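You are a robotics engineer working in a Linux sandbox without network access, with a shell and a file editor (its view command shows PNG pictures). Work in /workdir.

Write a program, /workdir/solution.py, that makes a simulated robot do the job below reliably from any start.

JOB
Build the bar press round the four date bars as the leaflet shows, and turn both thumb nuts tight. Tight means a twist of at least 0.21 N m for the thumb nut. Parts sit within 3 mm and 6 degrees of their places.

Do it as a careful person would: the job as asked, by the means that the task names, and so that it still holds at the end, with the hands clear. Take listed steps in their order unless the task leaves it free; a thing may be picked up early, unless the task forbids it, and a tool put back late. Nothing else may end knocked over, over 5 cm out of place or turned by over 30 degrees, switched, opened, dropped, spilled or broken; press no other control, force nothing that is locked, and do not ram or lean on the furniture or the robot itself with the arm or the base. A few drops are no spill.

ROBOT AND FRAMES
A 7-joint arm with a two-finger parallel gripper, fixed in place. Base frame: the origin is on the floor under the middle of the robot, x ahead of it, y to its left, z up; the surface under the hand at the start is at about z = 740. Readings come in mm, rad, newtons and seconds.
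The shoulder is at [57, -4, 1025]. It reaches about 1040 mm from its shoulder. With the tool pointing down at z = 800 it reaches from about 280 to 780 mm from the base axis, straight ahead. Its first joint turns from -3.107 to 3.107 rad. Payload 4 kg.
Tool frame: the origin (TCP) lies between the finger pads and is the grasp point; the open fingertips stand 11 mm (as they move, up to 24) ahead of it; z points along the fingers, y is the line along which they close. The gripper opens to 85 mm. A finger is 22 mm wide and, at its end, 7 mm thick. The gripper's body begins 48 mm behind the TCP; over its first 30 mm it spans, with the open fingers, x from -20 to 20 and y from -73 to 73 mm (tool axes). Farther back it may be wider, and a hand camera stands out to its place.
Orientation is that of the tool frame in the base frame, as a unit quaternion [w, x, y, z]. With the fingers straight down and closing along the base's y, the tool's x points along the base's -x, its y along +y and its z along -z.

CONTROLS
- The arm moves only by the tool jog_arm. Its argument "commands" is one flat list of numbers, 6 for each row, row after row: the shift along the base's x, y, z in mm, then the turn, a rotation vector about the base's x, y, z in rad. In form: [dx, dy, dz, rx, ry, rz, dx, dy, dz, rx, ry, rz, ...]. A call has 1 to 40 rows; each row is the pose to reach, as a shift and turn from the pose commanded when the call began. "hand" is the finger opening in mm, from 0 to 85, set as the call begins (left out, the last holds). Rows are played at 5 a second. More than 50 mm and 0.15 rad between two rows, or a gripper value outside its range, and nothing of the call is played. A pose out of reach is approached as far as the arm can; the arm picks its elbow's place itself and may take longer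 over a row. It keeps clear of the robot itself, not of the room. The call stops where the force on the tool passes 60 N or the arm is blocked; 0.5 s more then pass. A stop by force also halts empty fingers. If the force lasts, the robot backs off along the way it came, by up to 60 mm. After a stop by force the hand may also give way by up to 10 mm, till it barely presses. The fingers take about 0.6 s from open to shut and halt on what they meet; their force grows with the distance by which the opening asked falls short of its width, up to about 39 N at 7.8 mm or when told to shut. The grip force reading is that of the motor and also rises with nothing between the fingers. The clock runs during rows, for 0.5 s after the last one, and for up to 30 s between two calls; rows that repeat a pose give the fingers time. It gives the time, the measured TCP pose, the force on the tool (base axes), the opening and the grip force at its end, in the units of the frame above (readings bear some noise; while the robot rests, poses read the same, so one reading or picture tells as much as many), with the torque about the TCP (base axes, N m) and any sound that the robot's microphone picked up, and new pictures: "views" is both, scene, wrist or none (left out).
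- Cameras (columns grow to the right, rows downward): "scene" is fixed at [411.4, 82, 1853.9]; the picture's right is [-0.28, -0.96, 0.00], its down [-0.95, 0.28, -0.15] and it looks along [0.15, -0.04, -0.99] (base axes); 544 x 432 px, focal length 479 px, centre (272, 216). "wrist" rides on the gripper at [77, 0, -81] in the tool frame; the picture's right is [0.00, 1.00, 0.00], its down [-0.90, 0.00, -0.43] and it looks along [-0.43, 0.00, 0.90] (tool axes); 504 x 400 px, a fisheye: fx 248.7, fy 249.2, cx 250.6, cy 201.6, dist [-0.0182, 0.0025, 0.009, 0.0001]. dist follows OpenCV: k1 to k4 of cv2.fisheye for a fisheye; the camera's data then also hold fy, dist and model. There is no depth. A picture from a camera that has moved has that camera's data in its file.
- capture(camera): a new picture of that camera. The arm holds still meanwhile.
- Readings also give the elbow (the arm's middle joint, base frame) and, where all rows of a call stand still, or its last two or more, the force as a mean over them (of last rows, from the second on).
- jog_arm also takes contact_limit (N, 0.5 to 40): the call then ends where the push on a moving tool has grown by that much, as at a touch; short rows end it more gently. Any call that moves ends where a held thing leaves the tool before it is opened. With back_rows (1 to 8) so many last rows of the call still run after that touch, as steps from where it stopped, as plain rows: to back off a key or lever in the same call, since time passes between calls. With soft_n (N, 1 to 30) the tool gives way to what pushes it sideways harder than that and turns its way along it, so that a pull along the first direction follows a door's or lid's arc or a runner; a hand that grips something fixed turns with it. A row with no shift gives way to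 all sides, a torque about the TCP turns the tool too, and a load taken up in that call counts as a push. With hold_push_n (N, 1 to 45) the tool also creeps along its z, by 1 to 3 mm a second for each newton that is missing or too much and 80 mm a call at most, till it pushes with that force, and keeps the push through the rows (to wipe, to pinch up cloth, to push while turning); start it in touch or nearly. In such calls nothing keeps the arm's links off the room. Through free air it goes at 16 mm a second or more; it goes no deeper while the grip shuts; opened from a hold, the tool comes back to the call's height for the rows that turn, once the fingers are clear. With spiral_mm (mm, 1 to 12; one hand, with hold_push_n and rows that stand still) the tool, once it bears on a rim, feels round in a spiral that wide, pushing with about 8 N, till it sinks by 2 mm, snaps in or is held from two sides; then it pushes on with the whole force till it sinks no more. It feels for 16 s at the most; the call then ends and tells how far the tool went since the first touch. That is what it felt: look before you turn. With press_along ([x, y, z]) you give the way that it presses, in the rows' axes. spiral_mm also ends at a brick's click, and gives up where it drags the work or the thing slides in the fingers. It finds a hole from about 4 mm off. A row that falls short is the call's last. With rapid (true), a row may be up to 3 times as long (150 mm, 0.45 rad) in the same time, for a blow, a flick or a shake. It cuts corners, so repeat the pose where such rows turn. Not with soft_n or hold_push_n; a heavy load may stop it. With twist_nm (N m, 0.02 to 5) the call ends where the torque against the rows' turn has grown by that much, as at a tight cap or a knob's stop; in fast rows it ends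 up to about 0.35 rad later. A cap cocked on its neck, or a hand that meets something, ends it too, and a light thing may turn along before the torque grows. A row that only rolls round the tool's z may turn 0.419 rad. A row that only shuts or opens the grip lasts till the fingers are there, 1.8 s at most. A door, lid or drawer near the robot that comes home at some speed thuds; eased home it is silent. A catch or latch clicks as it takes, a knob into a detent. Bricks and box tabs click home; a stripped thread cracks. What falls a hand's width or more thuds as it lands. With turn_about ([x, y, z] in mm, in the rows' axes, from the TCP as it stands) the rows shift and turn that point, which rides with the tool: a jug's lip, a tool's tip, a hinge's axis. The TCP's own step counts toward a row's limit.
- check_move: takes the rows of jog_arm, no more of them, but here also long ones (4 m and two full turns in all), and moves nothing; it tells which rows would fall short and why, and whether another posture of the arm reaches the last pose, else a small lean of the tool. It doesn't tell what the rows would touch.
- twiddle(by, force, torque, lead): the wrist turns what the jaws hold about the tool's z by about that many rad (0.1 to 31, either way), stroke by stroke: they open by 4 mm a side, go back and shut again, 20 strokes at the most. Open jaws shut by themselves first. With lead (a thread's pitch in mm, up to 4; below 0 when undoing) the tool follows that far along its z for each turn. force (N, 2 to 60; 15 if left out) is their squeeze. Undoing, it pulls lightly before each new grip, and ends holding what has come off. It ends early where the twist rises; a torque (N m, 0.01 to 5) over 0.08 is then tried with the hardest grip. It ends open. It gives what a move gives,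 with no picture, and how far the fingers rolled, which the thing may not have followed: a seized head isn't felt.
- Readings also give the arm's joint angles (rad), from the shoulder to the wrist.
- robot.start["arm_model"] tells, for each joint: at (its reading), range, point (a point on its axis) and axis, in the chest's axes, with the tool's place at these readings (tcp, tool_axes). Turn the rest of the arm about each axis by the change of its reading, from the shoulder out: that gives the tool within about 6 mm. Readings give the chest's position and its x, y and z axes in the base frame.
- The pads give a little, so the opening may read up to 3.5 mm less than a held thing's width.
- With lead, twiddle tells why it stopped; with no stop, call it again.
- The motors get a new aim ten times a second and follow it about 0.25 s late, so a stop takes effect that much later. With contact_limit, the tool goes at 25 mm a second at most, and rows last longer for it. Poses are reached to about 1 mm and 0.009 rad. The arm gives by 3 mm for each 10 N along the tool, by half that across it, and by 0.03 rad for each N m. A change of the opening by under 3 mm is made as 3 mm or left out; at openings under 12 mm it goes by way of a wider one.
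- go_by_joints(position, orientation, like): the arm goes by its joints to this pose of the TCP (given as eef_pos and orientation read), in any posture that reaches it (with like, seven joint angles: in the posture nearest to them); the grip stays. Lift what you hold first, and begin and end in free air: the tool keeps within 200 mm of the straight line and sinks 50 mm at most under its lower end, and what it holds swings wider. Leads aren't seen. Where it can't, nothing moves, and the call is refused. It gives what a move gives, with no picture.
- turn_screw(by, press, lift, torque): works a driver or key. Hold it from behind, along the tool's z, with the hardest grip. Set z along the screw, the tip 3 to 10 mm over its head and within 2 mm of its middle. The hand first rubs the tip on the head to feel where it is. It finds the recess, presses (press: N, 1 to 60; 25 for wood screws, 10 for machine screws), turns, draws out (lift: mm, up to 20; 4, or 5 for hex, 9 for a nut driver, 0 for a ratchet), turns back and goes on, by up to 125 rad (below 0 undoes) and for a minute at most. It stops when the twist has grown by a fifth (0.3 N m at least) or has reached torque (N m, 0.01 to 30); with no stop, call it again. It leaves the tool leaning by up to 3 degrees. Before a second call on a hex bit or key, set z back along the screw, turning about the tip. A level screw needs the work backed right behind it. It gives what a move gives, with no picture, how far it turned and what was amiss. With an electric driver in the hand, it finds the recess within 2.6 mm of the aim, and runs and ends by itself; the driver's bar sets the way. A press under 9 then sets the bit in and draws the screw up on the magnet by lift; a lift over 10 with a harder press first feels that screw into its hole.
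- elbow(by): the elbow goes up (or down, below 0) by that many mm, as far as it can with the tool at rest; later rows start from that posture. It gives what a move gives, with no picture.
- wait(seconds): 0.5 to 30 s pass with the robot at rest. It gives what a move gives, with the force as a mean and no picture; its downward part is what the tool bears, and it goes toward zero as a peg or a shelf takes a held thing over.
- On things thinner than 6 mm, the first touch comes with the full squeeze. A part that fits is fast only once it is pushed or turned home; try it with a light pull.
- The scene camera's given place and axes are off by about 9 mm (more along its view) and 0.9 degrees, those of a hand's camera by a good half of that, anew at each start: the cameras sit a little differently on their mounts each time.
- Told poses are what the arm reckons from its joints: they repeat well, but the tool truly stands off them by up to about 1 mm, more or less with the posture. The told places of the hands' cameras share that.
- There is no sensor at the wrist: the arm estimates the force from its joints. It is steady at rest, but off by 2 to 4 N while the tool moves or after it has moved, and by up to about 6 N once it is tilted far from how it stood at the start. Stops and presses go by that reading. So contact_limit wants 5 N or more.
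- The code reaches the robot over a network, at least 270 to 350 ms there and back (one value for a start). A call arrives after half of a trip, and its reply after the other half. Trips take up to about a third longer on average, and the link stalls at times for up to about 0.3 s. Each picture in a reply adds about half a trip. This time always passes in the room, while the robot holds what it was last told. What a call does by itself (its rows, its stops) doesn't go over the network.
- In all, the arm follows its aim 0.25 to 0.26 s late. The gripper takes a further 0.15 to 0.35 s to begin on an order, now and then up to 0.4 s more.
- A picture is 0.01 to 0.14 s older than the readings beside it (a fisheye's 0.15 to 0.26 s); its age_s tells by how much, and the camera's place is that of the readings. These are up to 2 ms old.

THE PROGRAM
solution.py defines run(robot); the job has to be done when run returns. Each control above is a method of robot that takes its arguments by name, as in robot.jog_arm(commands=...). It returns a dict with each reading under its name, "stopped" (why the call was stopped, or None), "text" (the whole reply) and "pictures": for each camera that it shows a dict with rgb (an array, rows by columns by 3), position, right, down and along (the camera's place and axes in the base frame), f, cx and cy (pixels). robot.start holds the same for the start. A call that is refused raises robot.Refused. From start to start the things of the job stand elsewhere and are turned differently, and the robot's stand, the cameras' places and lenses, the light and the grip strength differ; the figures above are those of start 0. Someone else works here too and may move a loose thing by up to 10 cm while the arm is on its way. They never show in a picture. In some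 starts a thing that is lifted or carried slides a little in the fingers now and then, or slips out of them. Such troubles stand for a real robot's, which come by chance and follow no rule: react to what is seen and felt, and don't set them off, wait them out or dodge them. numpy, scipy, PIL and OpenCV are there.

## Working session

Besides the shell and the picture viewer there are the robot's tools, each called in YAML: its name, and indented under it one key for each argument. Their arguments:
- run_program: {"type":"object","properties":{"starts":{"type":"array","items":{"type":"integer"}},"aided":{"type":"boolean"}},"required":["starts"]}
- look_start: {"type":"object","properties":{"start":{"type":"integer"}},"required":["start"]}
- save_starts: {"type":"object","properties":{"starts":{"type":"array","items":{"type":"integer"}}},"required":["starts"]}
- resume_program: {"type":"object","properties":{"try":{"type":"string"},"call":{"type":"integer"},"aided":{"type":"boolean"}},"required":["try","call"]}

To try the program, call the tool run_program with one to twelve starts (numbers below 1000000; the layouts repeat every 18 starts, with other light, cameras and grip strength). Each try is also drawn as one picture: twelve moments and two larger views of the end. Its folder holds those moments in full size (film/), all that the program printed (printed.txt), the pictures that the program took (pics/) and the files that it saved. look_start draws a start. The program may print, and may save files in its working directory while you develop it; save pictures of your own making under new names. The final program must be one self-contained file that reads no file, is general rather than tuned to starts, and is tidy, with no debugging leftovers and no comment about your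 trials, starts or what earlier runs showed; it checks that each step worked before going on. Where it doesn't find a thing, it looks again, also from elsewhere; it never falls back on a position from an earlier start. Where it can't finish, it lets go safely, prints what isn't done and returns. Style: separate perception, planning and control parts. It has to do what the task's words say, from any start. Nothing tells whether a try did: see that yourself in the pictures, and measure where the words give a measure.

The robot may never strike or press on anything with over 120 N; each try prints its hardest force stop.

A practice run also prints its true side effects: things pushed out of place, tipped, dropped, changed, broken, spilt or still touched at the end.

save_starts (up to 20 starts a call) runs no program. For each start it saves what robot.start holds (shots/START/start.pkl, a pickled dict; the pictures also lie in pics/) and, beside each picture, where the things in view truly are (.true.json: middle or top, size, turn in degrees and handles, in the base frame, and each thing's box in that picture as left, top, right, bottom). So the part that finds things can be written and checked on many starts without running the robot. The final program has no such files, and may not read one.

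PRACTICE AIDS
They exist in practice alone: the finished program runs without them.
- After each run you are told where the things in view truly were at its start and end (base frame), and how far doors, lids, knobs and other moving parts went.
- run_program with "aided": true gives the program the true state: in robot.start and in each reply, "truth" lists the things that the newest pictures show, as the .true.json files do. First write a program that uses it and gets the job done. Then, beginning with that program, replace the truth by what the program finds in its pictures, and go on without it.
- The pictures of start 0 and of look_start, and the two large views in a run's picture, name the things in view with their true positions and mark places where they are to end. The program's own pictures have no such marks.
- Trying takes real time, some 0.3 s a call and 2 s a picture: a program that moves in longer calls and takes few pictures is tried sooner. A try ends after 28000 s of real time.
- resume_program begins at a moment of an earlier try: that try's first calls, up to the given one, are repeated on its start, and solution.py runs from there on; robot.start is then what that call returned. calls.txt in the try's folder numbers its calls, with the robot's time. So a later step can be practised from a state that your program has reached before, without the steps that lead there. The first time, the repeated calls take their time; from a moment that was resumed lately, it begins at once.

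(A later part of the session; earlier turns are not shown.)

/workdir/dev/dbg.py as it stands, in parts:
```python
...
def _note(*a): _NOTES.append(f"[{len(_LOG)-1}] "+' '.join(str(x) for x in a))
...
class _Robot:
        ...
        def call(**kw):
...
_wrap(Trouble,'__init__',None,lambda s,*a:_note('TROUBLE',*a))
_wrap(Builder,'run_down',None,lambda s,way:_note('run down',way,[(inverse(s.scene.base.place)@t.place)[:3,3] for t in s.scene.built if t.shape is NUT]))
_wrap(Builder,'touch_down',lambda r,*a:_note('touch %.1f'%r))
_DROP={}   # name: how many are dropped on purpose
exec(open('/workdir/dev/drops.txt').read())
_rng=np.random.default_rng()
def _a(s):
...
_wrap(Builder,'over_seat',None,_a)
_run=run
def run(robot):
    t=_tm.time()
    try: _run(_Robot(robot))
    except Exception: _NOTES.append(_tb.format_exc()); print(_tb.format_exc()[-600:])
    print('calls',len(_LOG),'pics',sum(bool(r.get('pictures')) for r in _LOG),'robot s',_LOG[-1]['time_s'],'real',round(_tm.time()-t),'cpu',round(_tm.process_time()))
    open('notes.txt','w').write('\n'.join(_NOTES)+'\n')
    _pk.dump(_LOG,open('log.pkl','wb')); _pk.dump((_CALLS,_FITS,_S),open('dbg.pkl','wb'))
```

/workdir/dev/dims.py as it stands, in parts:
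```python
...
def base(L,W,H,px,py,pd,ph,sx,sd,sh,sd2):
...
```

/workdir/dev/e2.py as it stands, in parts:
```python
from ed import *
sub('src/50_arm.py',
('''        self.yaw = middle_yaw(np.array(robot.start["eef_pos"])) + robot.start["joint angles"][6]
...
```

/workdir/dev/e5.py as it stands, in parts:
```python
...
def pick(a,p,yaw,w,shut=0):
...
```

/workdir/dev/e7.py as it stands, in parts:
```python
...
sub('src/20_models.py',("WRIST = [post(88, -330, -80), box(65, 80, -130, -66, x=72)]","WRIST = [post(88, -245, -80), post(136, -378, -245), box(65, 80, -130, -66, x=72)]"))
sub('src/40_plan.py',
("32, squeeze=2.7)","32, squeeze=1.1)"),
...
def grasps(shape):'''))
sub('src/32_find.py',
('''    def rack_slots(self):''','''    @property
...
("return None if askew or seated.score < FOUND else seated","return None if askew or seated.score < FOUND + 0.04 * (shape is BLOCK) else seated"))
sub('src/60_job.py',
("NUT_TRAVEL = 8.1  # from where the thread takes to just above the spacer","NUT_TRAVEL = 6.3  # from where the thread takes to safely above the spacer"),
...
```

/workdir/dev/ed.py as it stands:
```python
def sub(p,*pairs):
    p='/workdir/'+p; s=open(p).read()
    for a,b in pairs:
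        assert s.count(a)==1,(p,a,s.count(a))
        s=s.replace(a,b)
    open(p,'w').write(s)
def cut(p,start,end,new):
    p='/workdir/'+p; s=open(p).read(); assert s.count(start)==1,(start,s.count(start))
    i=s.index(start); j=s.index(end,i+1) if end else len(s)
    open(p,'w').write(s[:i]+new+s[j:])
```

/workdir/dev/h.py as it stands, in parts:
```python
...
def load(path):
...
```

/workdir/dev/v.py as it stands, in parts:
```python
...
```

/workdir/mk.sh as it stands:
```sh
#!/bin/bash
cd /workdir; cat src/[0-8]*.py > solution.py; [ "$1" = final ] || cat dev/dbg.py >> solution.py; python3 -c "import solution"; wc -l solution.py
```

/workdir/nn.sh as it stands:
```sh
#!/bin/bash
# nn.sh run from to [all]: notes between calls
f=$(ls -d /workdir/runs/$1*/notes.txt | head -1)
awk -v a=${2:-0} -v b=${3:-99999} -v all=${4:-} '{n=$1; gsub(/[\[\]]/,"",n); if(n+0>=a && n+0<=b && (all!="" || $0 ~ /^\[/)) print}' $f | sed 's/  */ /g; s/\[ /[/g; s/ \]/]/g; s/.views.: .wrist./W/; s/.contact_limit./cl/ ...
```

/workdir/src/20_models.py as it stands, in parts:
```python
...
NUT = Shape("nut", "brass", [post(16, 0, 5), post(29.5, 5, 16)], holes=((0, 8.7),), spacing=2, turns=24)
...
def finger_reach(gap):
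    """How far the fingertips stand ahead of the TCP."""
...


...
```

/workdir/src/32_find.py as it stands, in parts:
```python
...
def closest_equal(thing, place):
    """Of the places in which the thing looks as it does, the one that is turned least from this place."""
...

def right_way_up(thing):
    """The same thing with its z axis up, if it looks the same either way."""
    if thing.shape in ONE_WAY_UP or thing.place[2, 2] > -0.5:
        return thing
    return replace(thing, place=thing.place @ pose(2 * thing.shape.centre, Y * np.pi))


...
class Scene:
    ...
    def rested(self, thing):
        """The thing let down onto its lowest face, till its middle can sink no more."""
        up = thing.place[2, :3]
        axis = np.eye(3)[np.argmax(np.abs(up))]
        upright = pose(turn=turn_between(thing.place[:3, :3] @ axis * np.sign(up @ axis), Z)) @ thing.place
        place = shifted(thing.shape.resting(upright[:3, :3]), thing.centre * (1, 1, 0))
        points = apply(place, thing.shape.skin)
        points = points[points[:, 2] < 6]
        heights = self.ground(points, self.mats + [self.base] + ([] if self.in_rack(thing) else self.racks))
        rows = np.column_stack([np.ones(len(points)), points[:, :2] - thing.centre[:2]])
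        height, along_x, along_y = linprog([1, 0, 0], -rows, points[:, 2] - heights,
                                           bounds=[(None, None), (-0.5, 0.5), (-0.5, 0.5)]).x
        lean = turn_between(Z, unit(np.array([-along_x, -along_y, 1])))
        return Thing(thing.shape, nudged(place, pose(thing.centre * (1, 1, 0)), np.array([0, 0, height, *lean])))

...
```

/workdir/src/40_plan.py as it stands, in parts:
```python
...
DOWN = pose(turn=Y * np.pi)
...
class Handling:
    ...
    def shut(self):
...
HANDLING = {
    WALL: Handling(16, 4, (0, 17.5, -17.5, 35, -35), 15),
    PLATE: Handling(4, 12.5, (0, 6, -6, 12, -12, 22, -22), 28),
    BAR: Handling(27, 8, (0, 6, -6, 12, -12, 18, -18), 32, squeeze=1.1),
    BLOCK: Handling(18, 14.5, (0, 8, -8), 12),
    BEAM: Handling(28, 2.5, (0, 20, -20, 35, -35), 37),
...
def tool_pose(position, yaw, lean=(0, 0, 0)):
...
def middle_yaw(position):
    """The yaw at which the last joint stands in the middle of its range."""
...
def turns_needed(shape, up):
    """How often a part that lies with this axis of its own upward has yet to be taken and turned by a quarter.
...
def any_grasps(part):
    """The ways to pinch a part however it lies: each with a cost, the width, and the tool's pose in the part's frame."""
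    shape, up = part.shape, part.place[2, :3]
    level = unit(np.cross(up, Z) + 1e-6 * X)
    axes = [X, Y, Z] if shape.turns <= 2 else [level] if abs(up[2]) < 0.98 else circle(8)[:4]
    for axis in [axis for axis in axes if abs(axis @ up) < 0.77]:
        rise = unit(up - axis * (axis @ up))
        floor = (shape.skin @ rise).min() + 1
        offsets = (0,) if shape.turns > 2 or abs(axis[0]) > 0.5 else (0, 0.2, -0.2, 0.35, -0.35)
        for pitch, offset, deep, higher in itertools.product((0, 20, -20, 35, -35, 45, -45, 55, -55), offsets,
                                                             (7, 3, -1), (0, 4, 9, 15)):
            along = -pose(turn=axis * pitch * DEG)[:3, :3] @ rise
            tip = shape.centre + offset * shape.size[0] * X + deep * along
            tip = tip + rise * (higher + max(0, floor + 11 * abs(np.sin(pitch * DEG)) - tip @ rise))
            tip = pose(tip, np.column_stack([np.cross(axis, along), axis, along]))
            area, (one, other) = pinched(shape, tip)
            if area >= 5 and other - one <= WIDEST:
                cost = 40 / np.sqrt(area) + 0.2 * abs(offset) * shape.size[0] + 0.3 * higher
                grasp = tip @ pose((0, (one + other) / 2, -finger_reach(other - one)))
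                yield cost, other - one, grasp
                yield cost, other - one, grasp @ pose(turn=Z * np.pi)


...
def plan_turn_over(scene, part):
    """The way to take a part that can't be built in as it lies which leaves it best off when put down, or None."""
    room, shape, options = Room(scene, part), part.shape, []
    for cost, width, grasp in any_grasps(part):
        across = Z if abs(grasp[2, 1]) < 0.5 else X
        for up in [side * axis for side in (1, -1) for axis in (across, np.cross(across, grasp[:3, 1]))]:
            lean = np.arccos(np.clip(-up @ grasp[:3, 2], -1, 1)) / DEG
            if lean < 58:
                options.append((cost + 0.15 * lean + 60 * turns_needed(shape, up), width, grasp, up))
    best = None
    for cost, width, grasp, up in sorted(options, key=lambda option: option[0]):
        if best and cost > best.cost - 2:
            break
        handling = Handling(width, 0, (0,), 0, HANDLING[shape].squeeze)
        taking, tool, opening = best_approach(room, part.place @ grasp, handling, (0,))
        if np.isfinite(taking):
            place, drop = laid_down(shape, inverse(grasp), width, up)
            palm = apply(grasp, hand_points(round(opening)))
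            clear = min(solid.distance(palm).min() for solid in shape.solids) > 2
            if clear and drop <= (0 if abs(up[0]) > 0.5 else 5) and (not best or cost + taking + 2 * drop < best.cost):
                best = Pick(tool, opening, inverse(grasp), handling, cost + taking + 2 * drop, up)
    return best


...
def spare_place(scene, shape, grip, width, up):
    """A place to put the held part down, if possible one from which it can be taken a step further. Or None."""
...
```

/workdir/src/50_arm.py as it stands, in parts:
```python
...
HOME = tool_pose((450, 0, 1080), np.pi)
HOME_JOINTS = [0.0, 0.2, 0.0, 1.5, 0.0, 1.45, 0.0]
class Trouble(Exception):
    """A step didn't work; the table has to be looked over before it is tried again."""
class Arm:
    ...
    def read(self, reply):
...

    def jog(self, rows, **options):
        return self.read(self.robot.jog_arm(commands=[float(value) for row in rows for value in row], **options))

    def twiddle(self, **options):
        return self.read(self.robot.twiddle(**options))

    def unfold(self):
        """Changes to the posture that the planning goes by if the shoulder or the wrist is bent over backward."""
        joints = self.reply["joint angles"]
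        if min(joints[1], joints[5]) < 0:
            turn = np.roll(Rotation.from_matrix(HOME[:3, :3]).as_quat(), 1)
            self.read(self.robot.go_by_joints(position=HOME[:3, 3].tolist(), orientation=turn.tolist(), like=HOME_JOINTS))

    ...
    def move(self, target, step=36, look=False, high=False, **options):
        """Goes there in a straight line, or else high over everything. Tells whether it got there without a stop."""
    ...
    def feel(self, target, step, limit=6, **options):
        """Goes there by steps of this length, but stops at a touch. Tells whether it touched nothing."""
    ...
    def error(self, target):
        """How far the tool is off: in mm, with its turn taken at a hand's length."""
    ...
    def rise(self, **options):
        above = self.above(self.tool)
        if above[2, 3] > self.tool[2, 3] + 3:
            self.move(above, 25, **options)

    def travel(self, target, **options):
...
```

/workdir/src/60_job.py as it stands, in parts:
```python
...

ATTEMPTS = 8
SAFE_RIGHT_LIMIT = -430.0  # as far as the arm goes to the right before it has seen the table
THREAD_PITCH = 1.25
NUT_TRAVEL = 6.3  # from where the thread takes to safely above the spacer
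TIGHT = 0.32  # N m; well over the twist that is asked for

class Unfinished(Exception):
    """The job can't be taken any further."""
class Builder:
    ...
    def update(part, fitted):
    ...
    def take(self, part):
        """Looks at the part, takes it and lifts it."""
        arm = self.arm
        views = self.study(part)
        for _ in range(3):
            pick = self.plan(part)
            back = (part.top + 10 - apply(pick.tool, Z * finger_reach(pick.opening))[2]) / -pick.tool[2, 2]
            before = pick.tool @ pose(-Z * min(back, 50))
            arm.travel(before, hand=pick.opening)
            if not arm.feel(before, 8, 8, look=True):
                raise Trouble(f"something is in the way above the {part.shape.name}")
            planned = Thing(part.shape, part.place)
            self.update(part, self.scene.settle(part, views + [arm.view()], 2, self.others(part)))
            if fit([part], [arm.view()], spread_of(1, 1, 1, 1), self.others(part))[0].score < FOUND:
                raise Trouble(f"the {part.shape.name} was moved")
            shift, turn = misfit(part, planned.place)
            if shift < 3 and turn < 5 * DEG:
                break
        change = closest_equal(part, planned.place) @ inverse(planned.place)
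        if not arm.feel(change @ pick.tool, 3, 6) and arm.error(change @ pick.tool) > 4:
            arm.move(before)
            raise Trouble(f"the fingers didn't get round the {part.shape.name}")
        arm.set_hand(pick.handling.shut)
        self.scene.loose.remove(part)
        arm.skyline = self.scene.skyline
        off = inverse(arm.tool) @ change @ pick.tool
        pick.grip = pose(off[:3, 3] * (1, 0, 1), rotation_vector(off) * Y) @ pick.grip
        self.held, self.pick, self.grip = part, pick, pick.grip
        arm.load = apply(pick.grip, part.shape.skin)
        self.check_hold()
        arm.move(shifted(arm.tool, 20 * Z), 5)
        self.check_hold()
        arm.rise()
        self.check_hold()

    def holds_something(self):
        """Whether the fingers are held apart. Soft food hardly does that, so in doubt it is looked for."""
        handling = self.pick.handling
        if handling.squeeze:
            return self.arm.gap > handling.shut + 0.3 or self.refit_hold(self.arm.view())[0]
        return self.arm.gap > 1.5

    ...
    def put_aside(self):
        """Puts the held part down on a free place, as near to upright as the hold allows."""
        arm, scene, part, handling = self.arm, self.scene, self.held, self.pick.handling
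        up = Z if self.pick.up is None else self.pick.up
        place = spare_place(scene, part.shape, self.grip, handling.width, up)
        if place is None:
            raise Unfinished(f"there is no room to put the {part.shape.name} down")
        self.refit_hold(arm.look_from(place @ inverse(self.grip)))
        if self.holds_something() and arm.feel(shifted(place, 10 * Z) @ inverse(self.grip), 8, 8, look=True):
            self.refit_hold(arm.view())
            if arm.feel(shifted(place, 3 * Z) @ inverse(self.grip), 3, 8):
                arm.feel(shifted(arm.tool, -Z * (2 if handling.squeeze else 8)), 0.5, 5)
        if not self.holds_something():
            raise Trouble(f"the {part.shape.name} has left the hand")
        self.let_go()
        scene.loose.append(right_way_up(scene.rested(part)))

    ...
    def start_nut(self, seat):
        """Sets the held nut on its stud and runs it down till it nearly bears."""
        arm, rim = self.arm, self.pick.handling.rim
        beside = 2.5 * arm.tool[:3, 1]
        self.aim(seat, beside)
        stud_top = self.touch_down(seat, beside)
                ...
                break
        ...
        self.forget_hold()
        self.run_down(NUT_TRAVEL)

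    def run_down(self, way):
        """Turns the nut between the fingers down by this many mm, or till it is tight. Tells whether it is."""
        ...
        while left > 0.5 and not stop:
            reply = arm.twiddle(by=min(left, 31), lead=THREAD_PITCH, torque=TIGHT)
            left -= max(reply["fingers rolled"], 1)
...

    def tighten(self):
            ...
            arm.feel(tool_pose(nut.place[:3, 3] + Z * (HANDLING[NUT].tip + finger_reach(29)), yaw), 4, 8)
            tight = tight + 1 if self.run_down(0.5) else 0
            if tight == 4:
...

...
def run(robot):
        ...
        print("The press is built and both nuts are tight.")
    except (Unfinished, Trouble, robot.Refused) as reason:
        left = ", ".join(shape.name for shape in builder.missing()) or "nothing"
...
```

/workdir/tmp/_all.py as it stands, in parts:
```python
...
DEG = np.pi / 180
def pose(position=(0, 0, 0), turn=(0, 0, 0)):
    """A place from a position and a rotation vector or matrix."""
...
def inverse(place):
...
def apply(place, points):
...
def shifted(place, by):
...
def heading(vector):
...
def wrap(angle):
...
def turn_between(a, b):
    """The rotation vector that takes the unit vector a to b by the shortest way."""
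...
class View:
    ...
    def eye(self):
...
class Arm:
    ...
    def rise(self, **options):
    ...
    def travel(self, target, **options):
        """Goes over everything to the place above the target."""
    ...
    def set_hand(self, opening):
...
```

```bash
cd /workdir; for r in runs/021*; do echo $r $(stat -c '%y' $r/solution.py $r/notes.txt $r/film.png | cut -c12-19); done; stat -c '%y' solution.py; W=230 ./nn.sh 021_start68 189 193 a | tail -5; tail -5 runs/021_start68/calls.txt | cut -c1-300; ls runs/021_start68/pics | sed -n '60,66p'
```

```text
runs/021_start54 04:23:22 05:03:04 00:00:00
runs/021_start57 04:23:06 05:14:17 00:00:00
runs/021_start58 04:23:20 05:04:07 00:00:00
runs/021_start59 04:23:35 05:05:34 00:00:00
runs/021_start60 04:23:40 05:02:27 00:00:00
runs/021_start62 04:23:41 05:06:16 00:00:00
runs/021_start65 04:23:06 05:16:48 00:00:00
runs/021_start66 04:23:37 05:14:51 00:00:00
runs/021_start67 04:23:19 05:17:04 00:00:00
runs/021_start68 04:23:06 04:36:00 00:00:00
runs/021_start70 04:23:02 05:06:00 00:00:00
runs/021_start71 04:23:22 05:14:10 00:00:00
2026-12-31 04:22:32.767131853 +0000
 189 jog 607s [0.33 0.01 -9.62] {cl: 6} -> [661.5, 216.9, 765.8] l[-0.11 -0.04] y-142.3 F[0.2, 0.6, 0.7] g50.2/0.1 q7 -0.023 
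 190 jog 610s [0. 0. 0.] {'hand': 0.0} -> [662.4, 217.2, 767.6] l[-0.07 -0.15] y-142.3 F[-1.0, 1.0, 2.9] g0.0/16.4 q7 -0.021 
[190] TROUBLE the plate isn't held as it should be (opening 0.0 mm)
 191 jog 611s [0. 0. 111.8] -> [661.7, 216.4, 812.4] l[0.07 -0.22] y-142.3 F[-0.5, -0.7, -0.2] g0.0/18.4 q7 -0.002 stopped in row 3: the held thing left the tool; the commanded pose is now the measured one 
 192 jog 613s [0. 0. 66.99] -> [661.7, 216.9, 879.6] l[0.04 -0.11] y-142.3 F[-0.7, -0.4, 0.6] g0.0/18.9 q7 0.038 
188 605.1 s jog_arm
189 607.3 s jog_arm
190 609.8 s jog_arm
191 611.0 s jog_arm
192 612.9 s jog_arm
063_wrist.png
067_wrist.json
067_wrist.png
074_wrist.json
074_wrist.png
075_wrist.json
075_wrist.png
```

```bash
cd /workdir/dev; python3 v.py 021_start68 112r 113r 151r 171r --s 1.6
```

```text
(no output)
```

View /workdir/tmp/a.png

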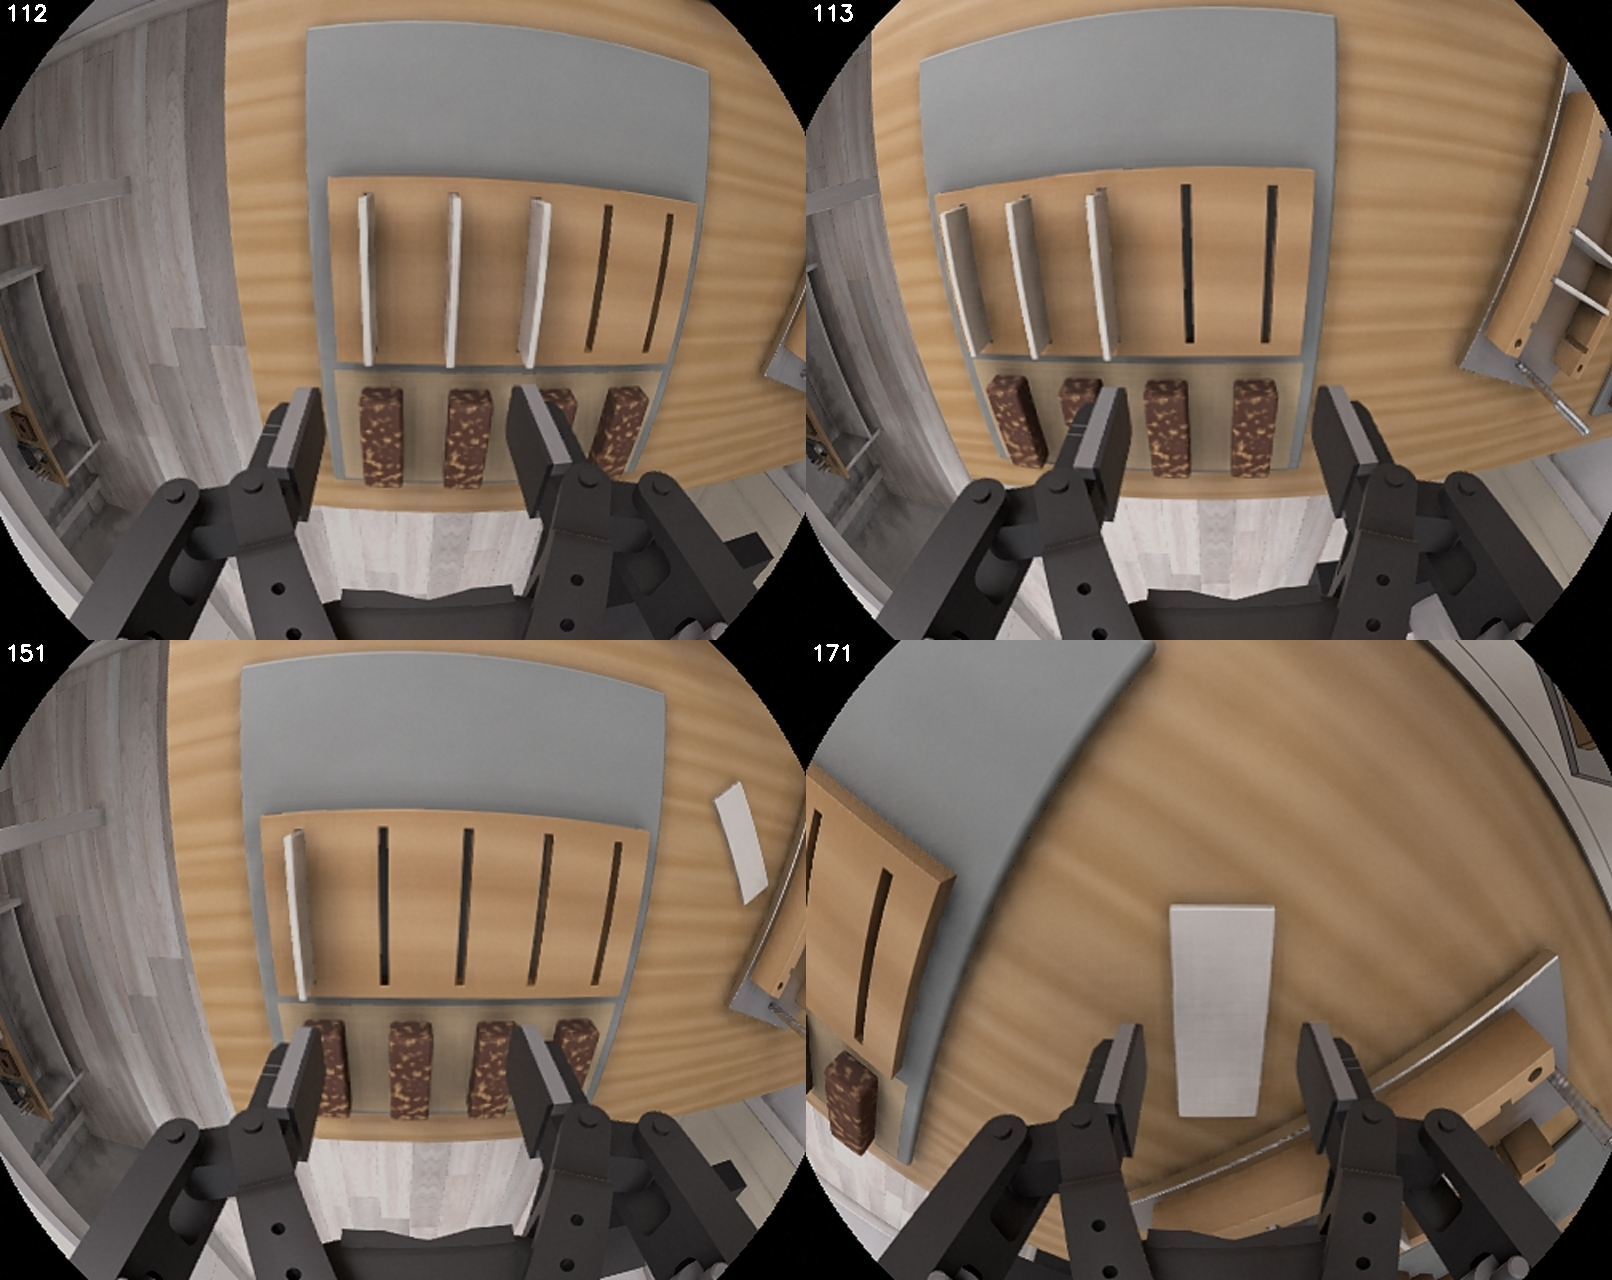

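```bash
cd /workdir/dev; cat > e8.py <<'E'
from ed import *
sub('src/50_arm.py',
('''    def jog(self, rows, **options):
        return self.read(self.robot.jog_arm(commands=[float(value) for row in rows for value in row], **options))

    def twiddle(self, **options):
        return self.read(self.robot.twiddle(**options))
''','''    def call(self, control, **arguments):
        try:
            return self.read(control(**arguments))
        except self.robot.Refused as refusal:
            raise Trouble(f"the robot refused: {refusal}") from refusal

    def jog(self, rows, **options):
        return self.call(self.robot.jog_arm, commands=[float(value) for row in rows for value in row], **options)

    def twiddle(self, **options):
        return self.call(self.robot.twiddle, **options)
'''),
('''            self.read(self.robot.go_by_joints(position=HOME[:3, 3].tolist(), orientation=turn.tolist(), like=HOME_JOINTS))''',
 '''            self.call(self.robot.go_by_joints, position=HOME[:3, 3].tolist(), orientation=turn.tolist(), like=HOME_JOINTS)'''),
('''        above = self.above(self.tool)
        if above[2, 3] > self.tool[2, 3] + 3:
            self.move(above, 25, **options)
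''','''        for _ in range(3):
            above = self.above(self.tool)
            if above[2, 3] < self.tool[2, 3] + 3 or self.move(above, 25, **options):
                return
'''))
sub('src/40_plan.py',
("itertools.product((0, 20, -20, 35, -35, 45, -45, 55, -55), offsets,","itertools.product((0, 10, -10, 20, -20, 35, -35, 45, -45, 55, -55), offsets,"),
("if area >= 5 and","if area >= 25 and"),
('''            if lean < 58:
                options.append((cost + 0.15 * lean + 60 * turns_needed(shape, up), width, grasp, up))''',
'''            if lean < 92:
                strain = 0.15 * lean + 0.3 * max(0, lean - 58)
                options.append((cost + strain + 60 * turns_needed(shape, up), width, grasp, up))'''),
('''    """The way to take a part that can't be built in as it lies which''','''    """The way to take a part that can't be built in as it lies which'''))
sub('src/32_find.py',
('''def right_way_up(thing):''','''def upward_axis(place):
    """The axis of this place, or its opposite, that points most nearly up."""
    up = place[2, :3]
    axis = np.eye(3)[np.argmax(np.abs(up))]
    return axis * np.sign(up @ axis)


def right_way_up(thing):'''),
('''        up = thing.place[2, :3]
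        axis = np.eye(3)[np.argmax(np.abs(up))]
        upright = pose(turn=turn_between(thing.place[:3, :3] @ axis * np.sign(up @ axis), Z)) @ thing.place
''','''        upright = pose(turn=turn_between(thing.place[:3, :3] @ upward_axis(thing.place), Z)) @ thing.place
'''))
sub('src/60_job.py',
("ATTEMPTS = 8\n","ATTEMPTS = 16\n"),
("TIGHT = 0.32 ","TIGHT = 0.28 "),
('''        change = closest_equal(part, planned.place) @ inverse(planned.place)
        if not arm.feel(change @ pick.tool, 3, 6) and arm.error(change @ pick.tool) > 4:
            arm.move(before)
            raise Trouble(f"the fingers didn't get round the {part.shape.name}")
''','''        goal = closest_equal(part, planned.place) @ inverse(planned.place) @ pick.tool
        if not arm.feel(goal, 3, 6) and arm.error(goal) > 4:
            arm.move(before)
            raise Trouble(f"the fingers didn't get round the {part.shape.name}")
        if part.top - apply(goal, Z * finger_reach(pick.handling.width))[2] < 5:
            self.skim(pick)
'''),
("off = inverse(arm.tool) @ change @ pick.tool","off = inverse(arm.tool) @ goal"),
('''    def holds_something(self):''','''    def skim(self, pick):
        """Feels for the ground beside a thin part, so that the fingertips will just slide on it as they shut."""
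        self.arm.feel(shifted(self.arm.tool, -9 * Z), 0.5, 6)
        self.arm.move(shifted(self.arm.tool, Z * (finger_reach(pick.handling.width) - finger_reach(pick.opening))), 1)

    def holds_something(self):'''),
('''        up = Z if self.pick.up is None else self.pick.up
        place = spare_place(scene, part.shape, self.grip, handling.width, up)
        if place is None:
            raise Unfinished(f"there is no room to put the {part.shape.name} down")
''','''        for up in (Z if self.pick.up is None else self.pick.up, upward_axis(DOWN @ self.grip)):
            place = spare_place(scene, part.shape, self.grip, handling.width, up)
            if place is not None:
                break
        else:
            raise Unfinished(f"there is no room to put the {part.shape.name} down")
'''),
("def run_down(self, way):","def run_down(self, way, squeeze):"),
("lead=THREAD_PITCH, torque=TIGHT)","lead=THREAD_PITCH, torque=TIGHT, force=squeeze)"),
("self.run_down(NUT_TRAVEL)","self.run_down(NUT_TRAVEL, 15)"),
("self.run_down(0.5)","self.run_down(0.5, 60)"),
("    except (Unfinished, Trouble, robot.Refused) as reason:","    except (Unfinished, Trouble) as reason:"))
sub('dev/dbg.py',("lambda s,way:_note('run down'","lambda s,way,f:_note('run down'"))
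E
python3 e8.py; cat t24.py; ls ../shots/900 ../shots/900/pics; python3 - <<'E'
import json,glob
out={}
for s in range(900,918):
    for f in glob.glob(f'/workdir/shots/{s}/pics/*scene*.true.json')+glob.glob(f'/workdir/shots/{s}/*scene*.true.json'):
        j=json.load(open(f)); T=j if isinstance(j,list) else j.get('things',j)
        b=[t for t in T if 'base' in t['name']]
        if b: out[s%18]=tuple(b[0]['centre'][:2])
print(out)
E
```

```text
from h import *
import sys
def scene_of(run):
    cam,V,L,C,F=loadrun(run); th=[t for n,tag,ns,t in F if tag=='survey'][0]
    import re
    m=re.search(r'loose \d+ \[(.*?)\] \[(.*?)\]',open(glob.glob(f'/workdir/runs/{run}*')[0]+'/notes.txt').read())
    lo,hi=[np.array(g.split(),float) for g in m.groups()]
    return Scene(lo,hi,[t for t in th if t.shape is MAT],[t for t in th if t.shape is BASE][0],[t for t in th if t.shape is RACK],[],[t for t in th if t.shape not in (MAT,BASE,RACK)])
if __name__=='__main__':
  rng=np.random.default_rng(int(sys.argv[2]) if len(sys.argv)>2 else 0)
  for run in ('015_start6','015_start3','015_start7','014_start4','014_start5'):
   for name in sys.argv[1].split(','):
    sc=scene_of(run); flip=name.endswith('!'); shape=SH[name.rstrip('!')]
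    for s in PARTS:
        if s is shape: break
        for seat in all_seats(sc,s): sc.built.append(Thing(s,seat))
        sc.loose=[t for t in sc.loose if t.shape is not s]
    part=[t for t in sc.loose if t.shape is shape][0]; sc.loose.remove(part)
    while True:
        p=sc.rested(Thing(shape,pose((*rng.uniform(sc.low+40,sc.high-40),760),Z*rng.uniform(0,7))@pose(turn=X*np.pi/(1 if flip else 2))))
        if abs(p.centre[1])<400 and not any(overlap(p,o) for o in sc.loose+sc.press+sc.racks): break
    out=f'{run} {name} {p.centre.round()}'
    for k in range(5):
        t=time.time(); sc.loose.append(p); pick=plan_pick(sc,p); sc.loose.remove(p)
        if not pick: out+=' NONE'; break
        if pick.up is None: out+=' direct'; break
        pl=spare_place(sc,shape,pick.grip,pick.handling.width,pick.up)
        if pl is None: out+=' NOPLACE'; break
        p=right_way_up(sc.rested(Thing(shape,pl)))
        out+=f' | w{pick.handling.width:.0f} c{pick.cost:.0f} l{tilt(pick.tool@DOWN)/DEG:.0f}>{tilt(pl@inverse(pick.grip)@DOWN)/DEG:.0f} n{turns_needed(shape,pick.up)} {p.centre[:2].round()} {time.time()-t:.0f}s'
    print(out)
../shots/900:
pics
start.pkl

../shots/900/pics:
000_scene.json
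000_scene.png
000_scene.true.json
000_wrist.json
000_wrist.png
000_wrist.true.json
{0: (671.0, 44.0), 1: (672.0, 34.0), 2: (468.0, 94.0), 3: (471.0, 87.0), 4: (530.0, 0.0), 5: (574.0, 21.0), 6: (523.0, 38.0), 7: (509.0, 77.0), 8: (659.0, -11.0), 9: (636.0, 20.0), 10: (646.0, 128.0), 11: (563.0, 161.0), 12: (524.0, 113.0), 13: (572.0, 36.0), 14: (639.0, 89.0), 15: (540.0, -62.0), 16: (597.0, 8.0), 17: (585.0, 67.0)}
```

```bash
cd /workdir/dev; python3 - <<'E'
from ed import *
sub('src/60_job.py',('''        self.arm.feel(shifted(self.arm.tool, -9 * Z), 0.5, 6)
        self.arm.move(shifted(self.arm.tool, Z * (finger_reach(pick.handling.width) - finger_reach(pick.opening))), 1)
''','''        arm, growth = self.arm, finger_reach(pick.handling.width) - finger_reach(pick.opening)
        arm.feel(shifted(arm.tool, -9 * Z), 0.5, 6)
        arm.move(shifted(arm.tool, Z * max(0, growth - 1.2)), 1)
'''))
E
(python3 t24.py plate,wall,bar 1 > ../tmp/o1.txt 2>&1 & python3 t24.py 'block,block!,spacer,nut,nut!,beam' 2 > ../tmp/o2.txt 2>&1; wait); cat ../tmp/o1.txt ../tmp/o2.txt | cut -c5-
```

```text
start6 plate [ 711. -188.  748.] | w32 c86 l20>63 n1 [ 465. -233.] 3s | w4 c13 l35>55 n0 [ 505. -194.] 2s direct
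start6 wall [659. -98. 753.] | w28 c76 l35>52 n1 [525. -74.] 4s | w16 c14 l35>55 n0 [685. -14.] 3s direct
start6 bar [512. 261. 772.] | w75 c19 l35>55 n0 [525. -94.] 3s direct
start3 plate [ 491. -313.  750.] | w32 c126 l0>0 n2 [529. -68.] 2s | w32 c100 l0>90 n1 [ 589. -148.] 3s | w4 c18 l20>70 n0 [610.  72.] 3s direct
start3 wall [437.   1. 756.] | w28 c76 l20>65 n1 [550. -69.] 3s | w16 c14 l35>55 n0 [570. 112.] 3s direct
start3 bar [643. 254. 761.] | w75 c15 l35>55 n0 [530. 212.] 3s direct
start7 plate [ 560. -337.  750.] | w32 c95 l0>90 n1 [446. 396.] 3s | w4 c18 l20>70 n0 [ 506. -184.] 2s direct
start7 wall [668. 121. 753.] | w28 c77 l20>67 n1 [ 507. -144.] 3s | w16 c14 l35>55 n0 [606.  76.] 3s direct
start7 bar [408.  64. 759.] | w20 c63 l10>2 n1 [ 507. -144.] 6s | w75 c15 l35>55 n0 [606. -44.] 3s direct
start4 plate [411.  98. 742.] | w32 c95 l0>90 n1 [ 525. -353.] 3s | w4 c18 l20>70 n0 [685. -13.] 3s direct
start4 wall [460. 100. 754.] | w28 c74 l35>52 n1 [505. 147.] 3s | w16 c14 l35>55 n0 [685.  46.] 3s direct
start4 bar [ 724. -349.  759.] | w75 c30 l36>55 n0 [505. 146.] 3s direct
start5 plate [716. -82. 742.] | w32 c96 l0>90 n1 [551. 169.] 3s | w4 c17 l35>55 n0 [ 572. -230.] 2s direct
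start5 wall [451. 138. 748.] | w28 c75 l35>55 n1 [511. 149.] 3s | w16 c14 l35>55 n0 [ 732. -270.] 3s direct
start5 bar [698. 358. 761.] | w75 c15 l35>55 n0 [532. 130.] 3s direct
start6 block [ 470. -233.  761.] | w78 c21 l35>69 n0 [445. 386.] 3s direct
start6 block! [425.  74. 767.] | w29 c128 l0>0 n2 [525. -74.] 7s | w78 c74 l35>55 n1 [505. 163.] 5s | w34 c64 l14>0 n1 [ 463. -237.] 4s | w78 c20 l35>69 n0 [445. 386.] 3s direct
start6 spacer [539. 147. 751.] | w22 c21 l55>35 n0 [ 465. -234.] 4s direct
start6 nut [ 529. -317.  763.] | w29 c16 l45>45 n0 [525. -74.] 2s direct
start6 nut! [563. 354. 766.] | w30 c75 l45>45 n1 [ 485. -213.] 5s | w29 c16 l45>45 n0 [525. -74.] 2s direct
start6 beam [498. 393. 771.] | w14 c76 l20>65 n1 [525. -94.] 2s | w28 c20 l35>55 n0 [705.   6.] 2s direct
start3 block [384. 400. 761.] | w78 c22 l35>69 n0 [410. 392.] 2s direct
start3 block! [613. 168. 757.] | w78 c74 l35>55 n1 [406. 313.] 3s | w78 c17 l45>59 n0 [410. 312.] 2s direct
start3 spacer [601.  25. 751.] | w22 c65 l0>0 n1 [ 489. -188.] 1s | w22 c23 l35>55 n0 [ 430. -288.] 2s direct
start3 nut [594. -64. 755.] | w29 c38 l20>70 n0 [410. 332.] 3s direct
start3 nut! [ 395. -282.  756.] | w30 c75 l35>55 n1 [ 429. -289.] 2s | w29 c19 l45>45 n0 [ 490. -188.] 2s direct
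start3 beam [ 343. -177.  762.] | w14 c73 l35>51 n1 [ 429. -288.] 2s | w28 c20 l35>55 n0 [630. 112.] 2s direct
start7 block [ 690. -368.  756.] | w78 c67 l5>18 n1 [ 490. -206.] 2s | w78 c22 l35>69 n0 [ 486. -224.] 3s direct
start7 block! [736. -26. 757.] | w78 c77 l35>55 n1 [ 463. -246.] 3s | w34 c64 l14>0 n1 [ 485. -207.] 3s | w78 c39 l35>69 n0 [646.  16.] 3s direct
start7 spacer [417. -75. 751.] | w22 c24 l45>45 n0 [ 486. -204.] 3s direct
start7 nut [476. -27. 765.] NONE
start7 nut! [ 609. -180.  756.] | w42 c75 l45>45 n1 [ 506. -144.] 4s | w29 c30 l45>45 n0 [ 506. -144.] 3s direct
start7 beam [ 736. -398.  754.] | w14 c79 l45>45 n1 [ 507. -144.] 2s | w28 c20 l35>55 n0 [646.  96.] 2s direct
start4 block [596. 218. 770.] | w78 c17 l45>61 n0 [505. 166.] 3s direct
start4 block! [709. 330. 763.] | w78 c73 l37>43 n1 [503. 150.] 3s | w78 c20 l35>69 n0 [445. 386.] 3s direct
start4 spacer [ 419. -256.  759.] | w22 c23 l35>55 n0 [505. 146.] 2s direct
start4 nut [522. -81. 755.] NONE
start4 nut! [676.  22. 748.] | w30 c83 l20>70 n1 [465. 246.] 10s | w29 c16 l45>45 n0 [505. 146.] 2s direct
start4 beam [593. 180. 770.] | w14 c74 l35>52 n1 [465. 246.] 3s | w28 c30 l35>55 n0 [705.  46.] 2s direct
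start5 block [422. 378. 753.] | w78 c22 l35>69 n0 [ 532. -210.] 3s direct
start5 block! [ 705. -387.  765.] | w78 c76 l35>55 n1 [532. -67.] 4s | w78 c65 l10>4 n1 [515. -90.] 4s | w78 c29 l35>69 n0 [512. 370.] 3s direct
start5 spacer [ 740. -262.  759.] | w22 c25 l35>55 n0 [512. 130.] 3s direct
start5 nut [562. 168. 755.] | w29 c22 l55>35 n0 [512. 130.] 4s direct
start5 nut! [668. 363. 763.] | w33 c72 l20>43 n1 [491. 169.] 5s | w29 c25 l55>35 n0 [512. 130.] 4s direct
start5 beam [ 485. -118.  763.] | w14 c75 l35>56 n1 [512. 150.] 3s NOPLACE
```

```bash
cd /workdir/dev; python3 - <<'E'
from ed import *
sub('src/40_plan.py',("if area >= 25 and","if area >= 5 and"),
("cost = 40 / np.sqrt(area) + 0.2","cost = 40 / np.sqrt(area) + 25 * (area < 25) + 0.2"))
sub('dev/dbg.py',("exec(open('/workdir/dev/drops.txt').read())\n","_MODES={}\nexec(open('/workdir/dev/drops.txt').read())\n_BASES={0: (671.0, 44.0), 1: (672.0, 34.0), 2: (468.0, 94.0), 3: (471.0, 87.0), 4: (530.0, 0.0), 5: (574.0, 21.0), 6: (523.0, 38.0), 7: (509.0, 77.0), 8: (659.0, -11.0), 9: (636.0, 20.0), 10: (646.0, 128.0), 11: (563.0, 161.0), 12: (524.0, 113.0), 13: (572.0, 36.0), 14: (639.0, 89.0), 15: (540.0, -62.0), 16: (597.0, 8.0), 17: (585.0, 67.0)}\n"),
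("    t=_tm.time()\n","""    t=_tm.time()
    b=[q for q in robot.start.get('truth',[]) if 'base' in q['name']]
    if b: _DROP.update(_MODES.get(min(_BASES,key=lambda k:np.linalg.norm(np.subtract(_BASES[k],b[0]['centre'][:2]))),{}))
"""),
("_run=run\n",'''def _nutdiag(s):
    arm=s.arm
    for nut in [t for t in s.scene.built if t.shape is NUT]:
        yaw=heading(nut.centre-s.scene.base.centre)
        if abs(wrap(yaw-middle_yaw(nut.centre)))>2.2: continue
        tool=tool_pose(nut.place[:3,3]+Z*(HANDLING[NUT].tip+finger_reach(29)),yaw)
        arm.travel(tool,hand=42); arm.feel(tool,4,8); out=[]
        def ny():
            arm.jog([[0]*6]*2,views='wrist'); c=[q['yaw'] for q in arm.reply.get('truth',[]) if 'nut' in q['name'] and np.linalg.norm(nut.centre-q['centre'])<12]
            return c[0] if c else None
        out.append(f'yaw {ny()}')
        for th in (0.12,0.21,0.27,0.33,0.45,0.7):
            arm.move(tool@pose(turn=-Z*0.4),10); arm.move(tool@pose(turn=-Z*0.25),10); t0=arm.reply['torque'][2]
            arm.set_hand(0); t1=arm.reply['torque'][2]; y0=arm.yaw
            arm.jog([[0,0,0,0,0,-0.03*k] for k in range(1,21)],twist_nm=th); st=arm.reply['stopped']; t2=arm.reply['torque'][2]; f=arm.reply['finger_force']; dy=(y0-arm.yaw)/DEG
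            arm.set_hand(42); out.append(f"| {th} {'STOP' if st else 'no'} r{dy:.0f} t{t0},{t1},{t2} f{f} yaw {ny()}")
        _note('NUTDIAG',*out); arm.rise()
_tighten=Builder.tighten
def _t(s):
    try: return _tighten(s)
    finally:
        if _DROP.get('diag'): _nutdiag(s)
Builder.tighten=_t
_run=run
'''))
E
cat > drops.txt <<'E'
_A={'wall':1,'plate':3,'diag':1}; _B={'bar':3,'block':2,'diag':1}; _C={'beam':1,'spacer':2,'nut':2,'diag':1}
_MODES={14:_A,0:_A,5:_A,8:_A,4:_B,6:_B,13:_B,16:_B,3:_C,11:_C,17:_C,12:_C}
E
cd ..; ./mk.sh
```

```text
2032 solution.py
```

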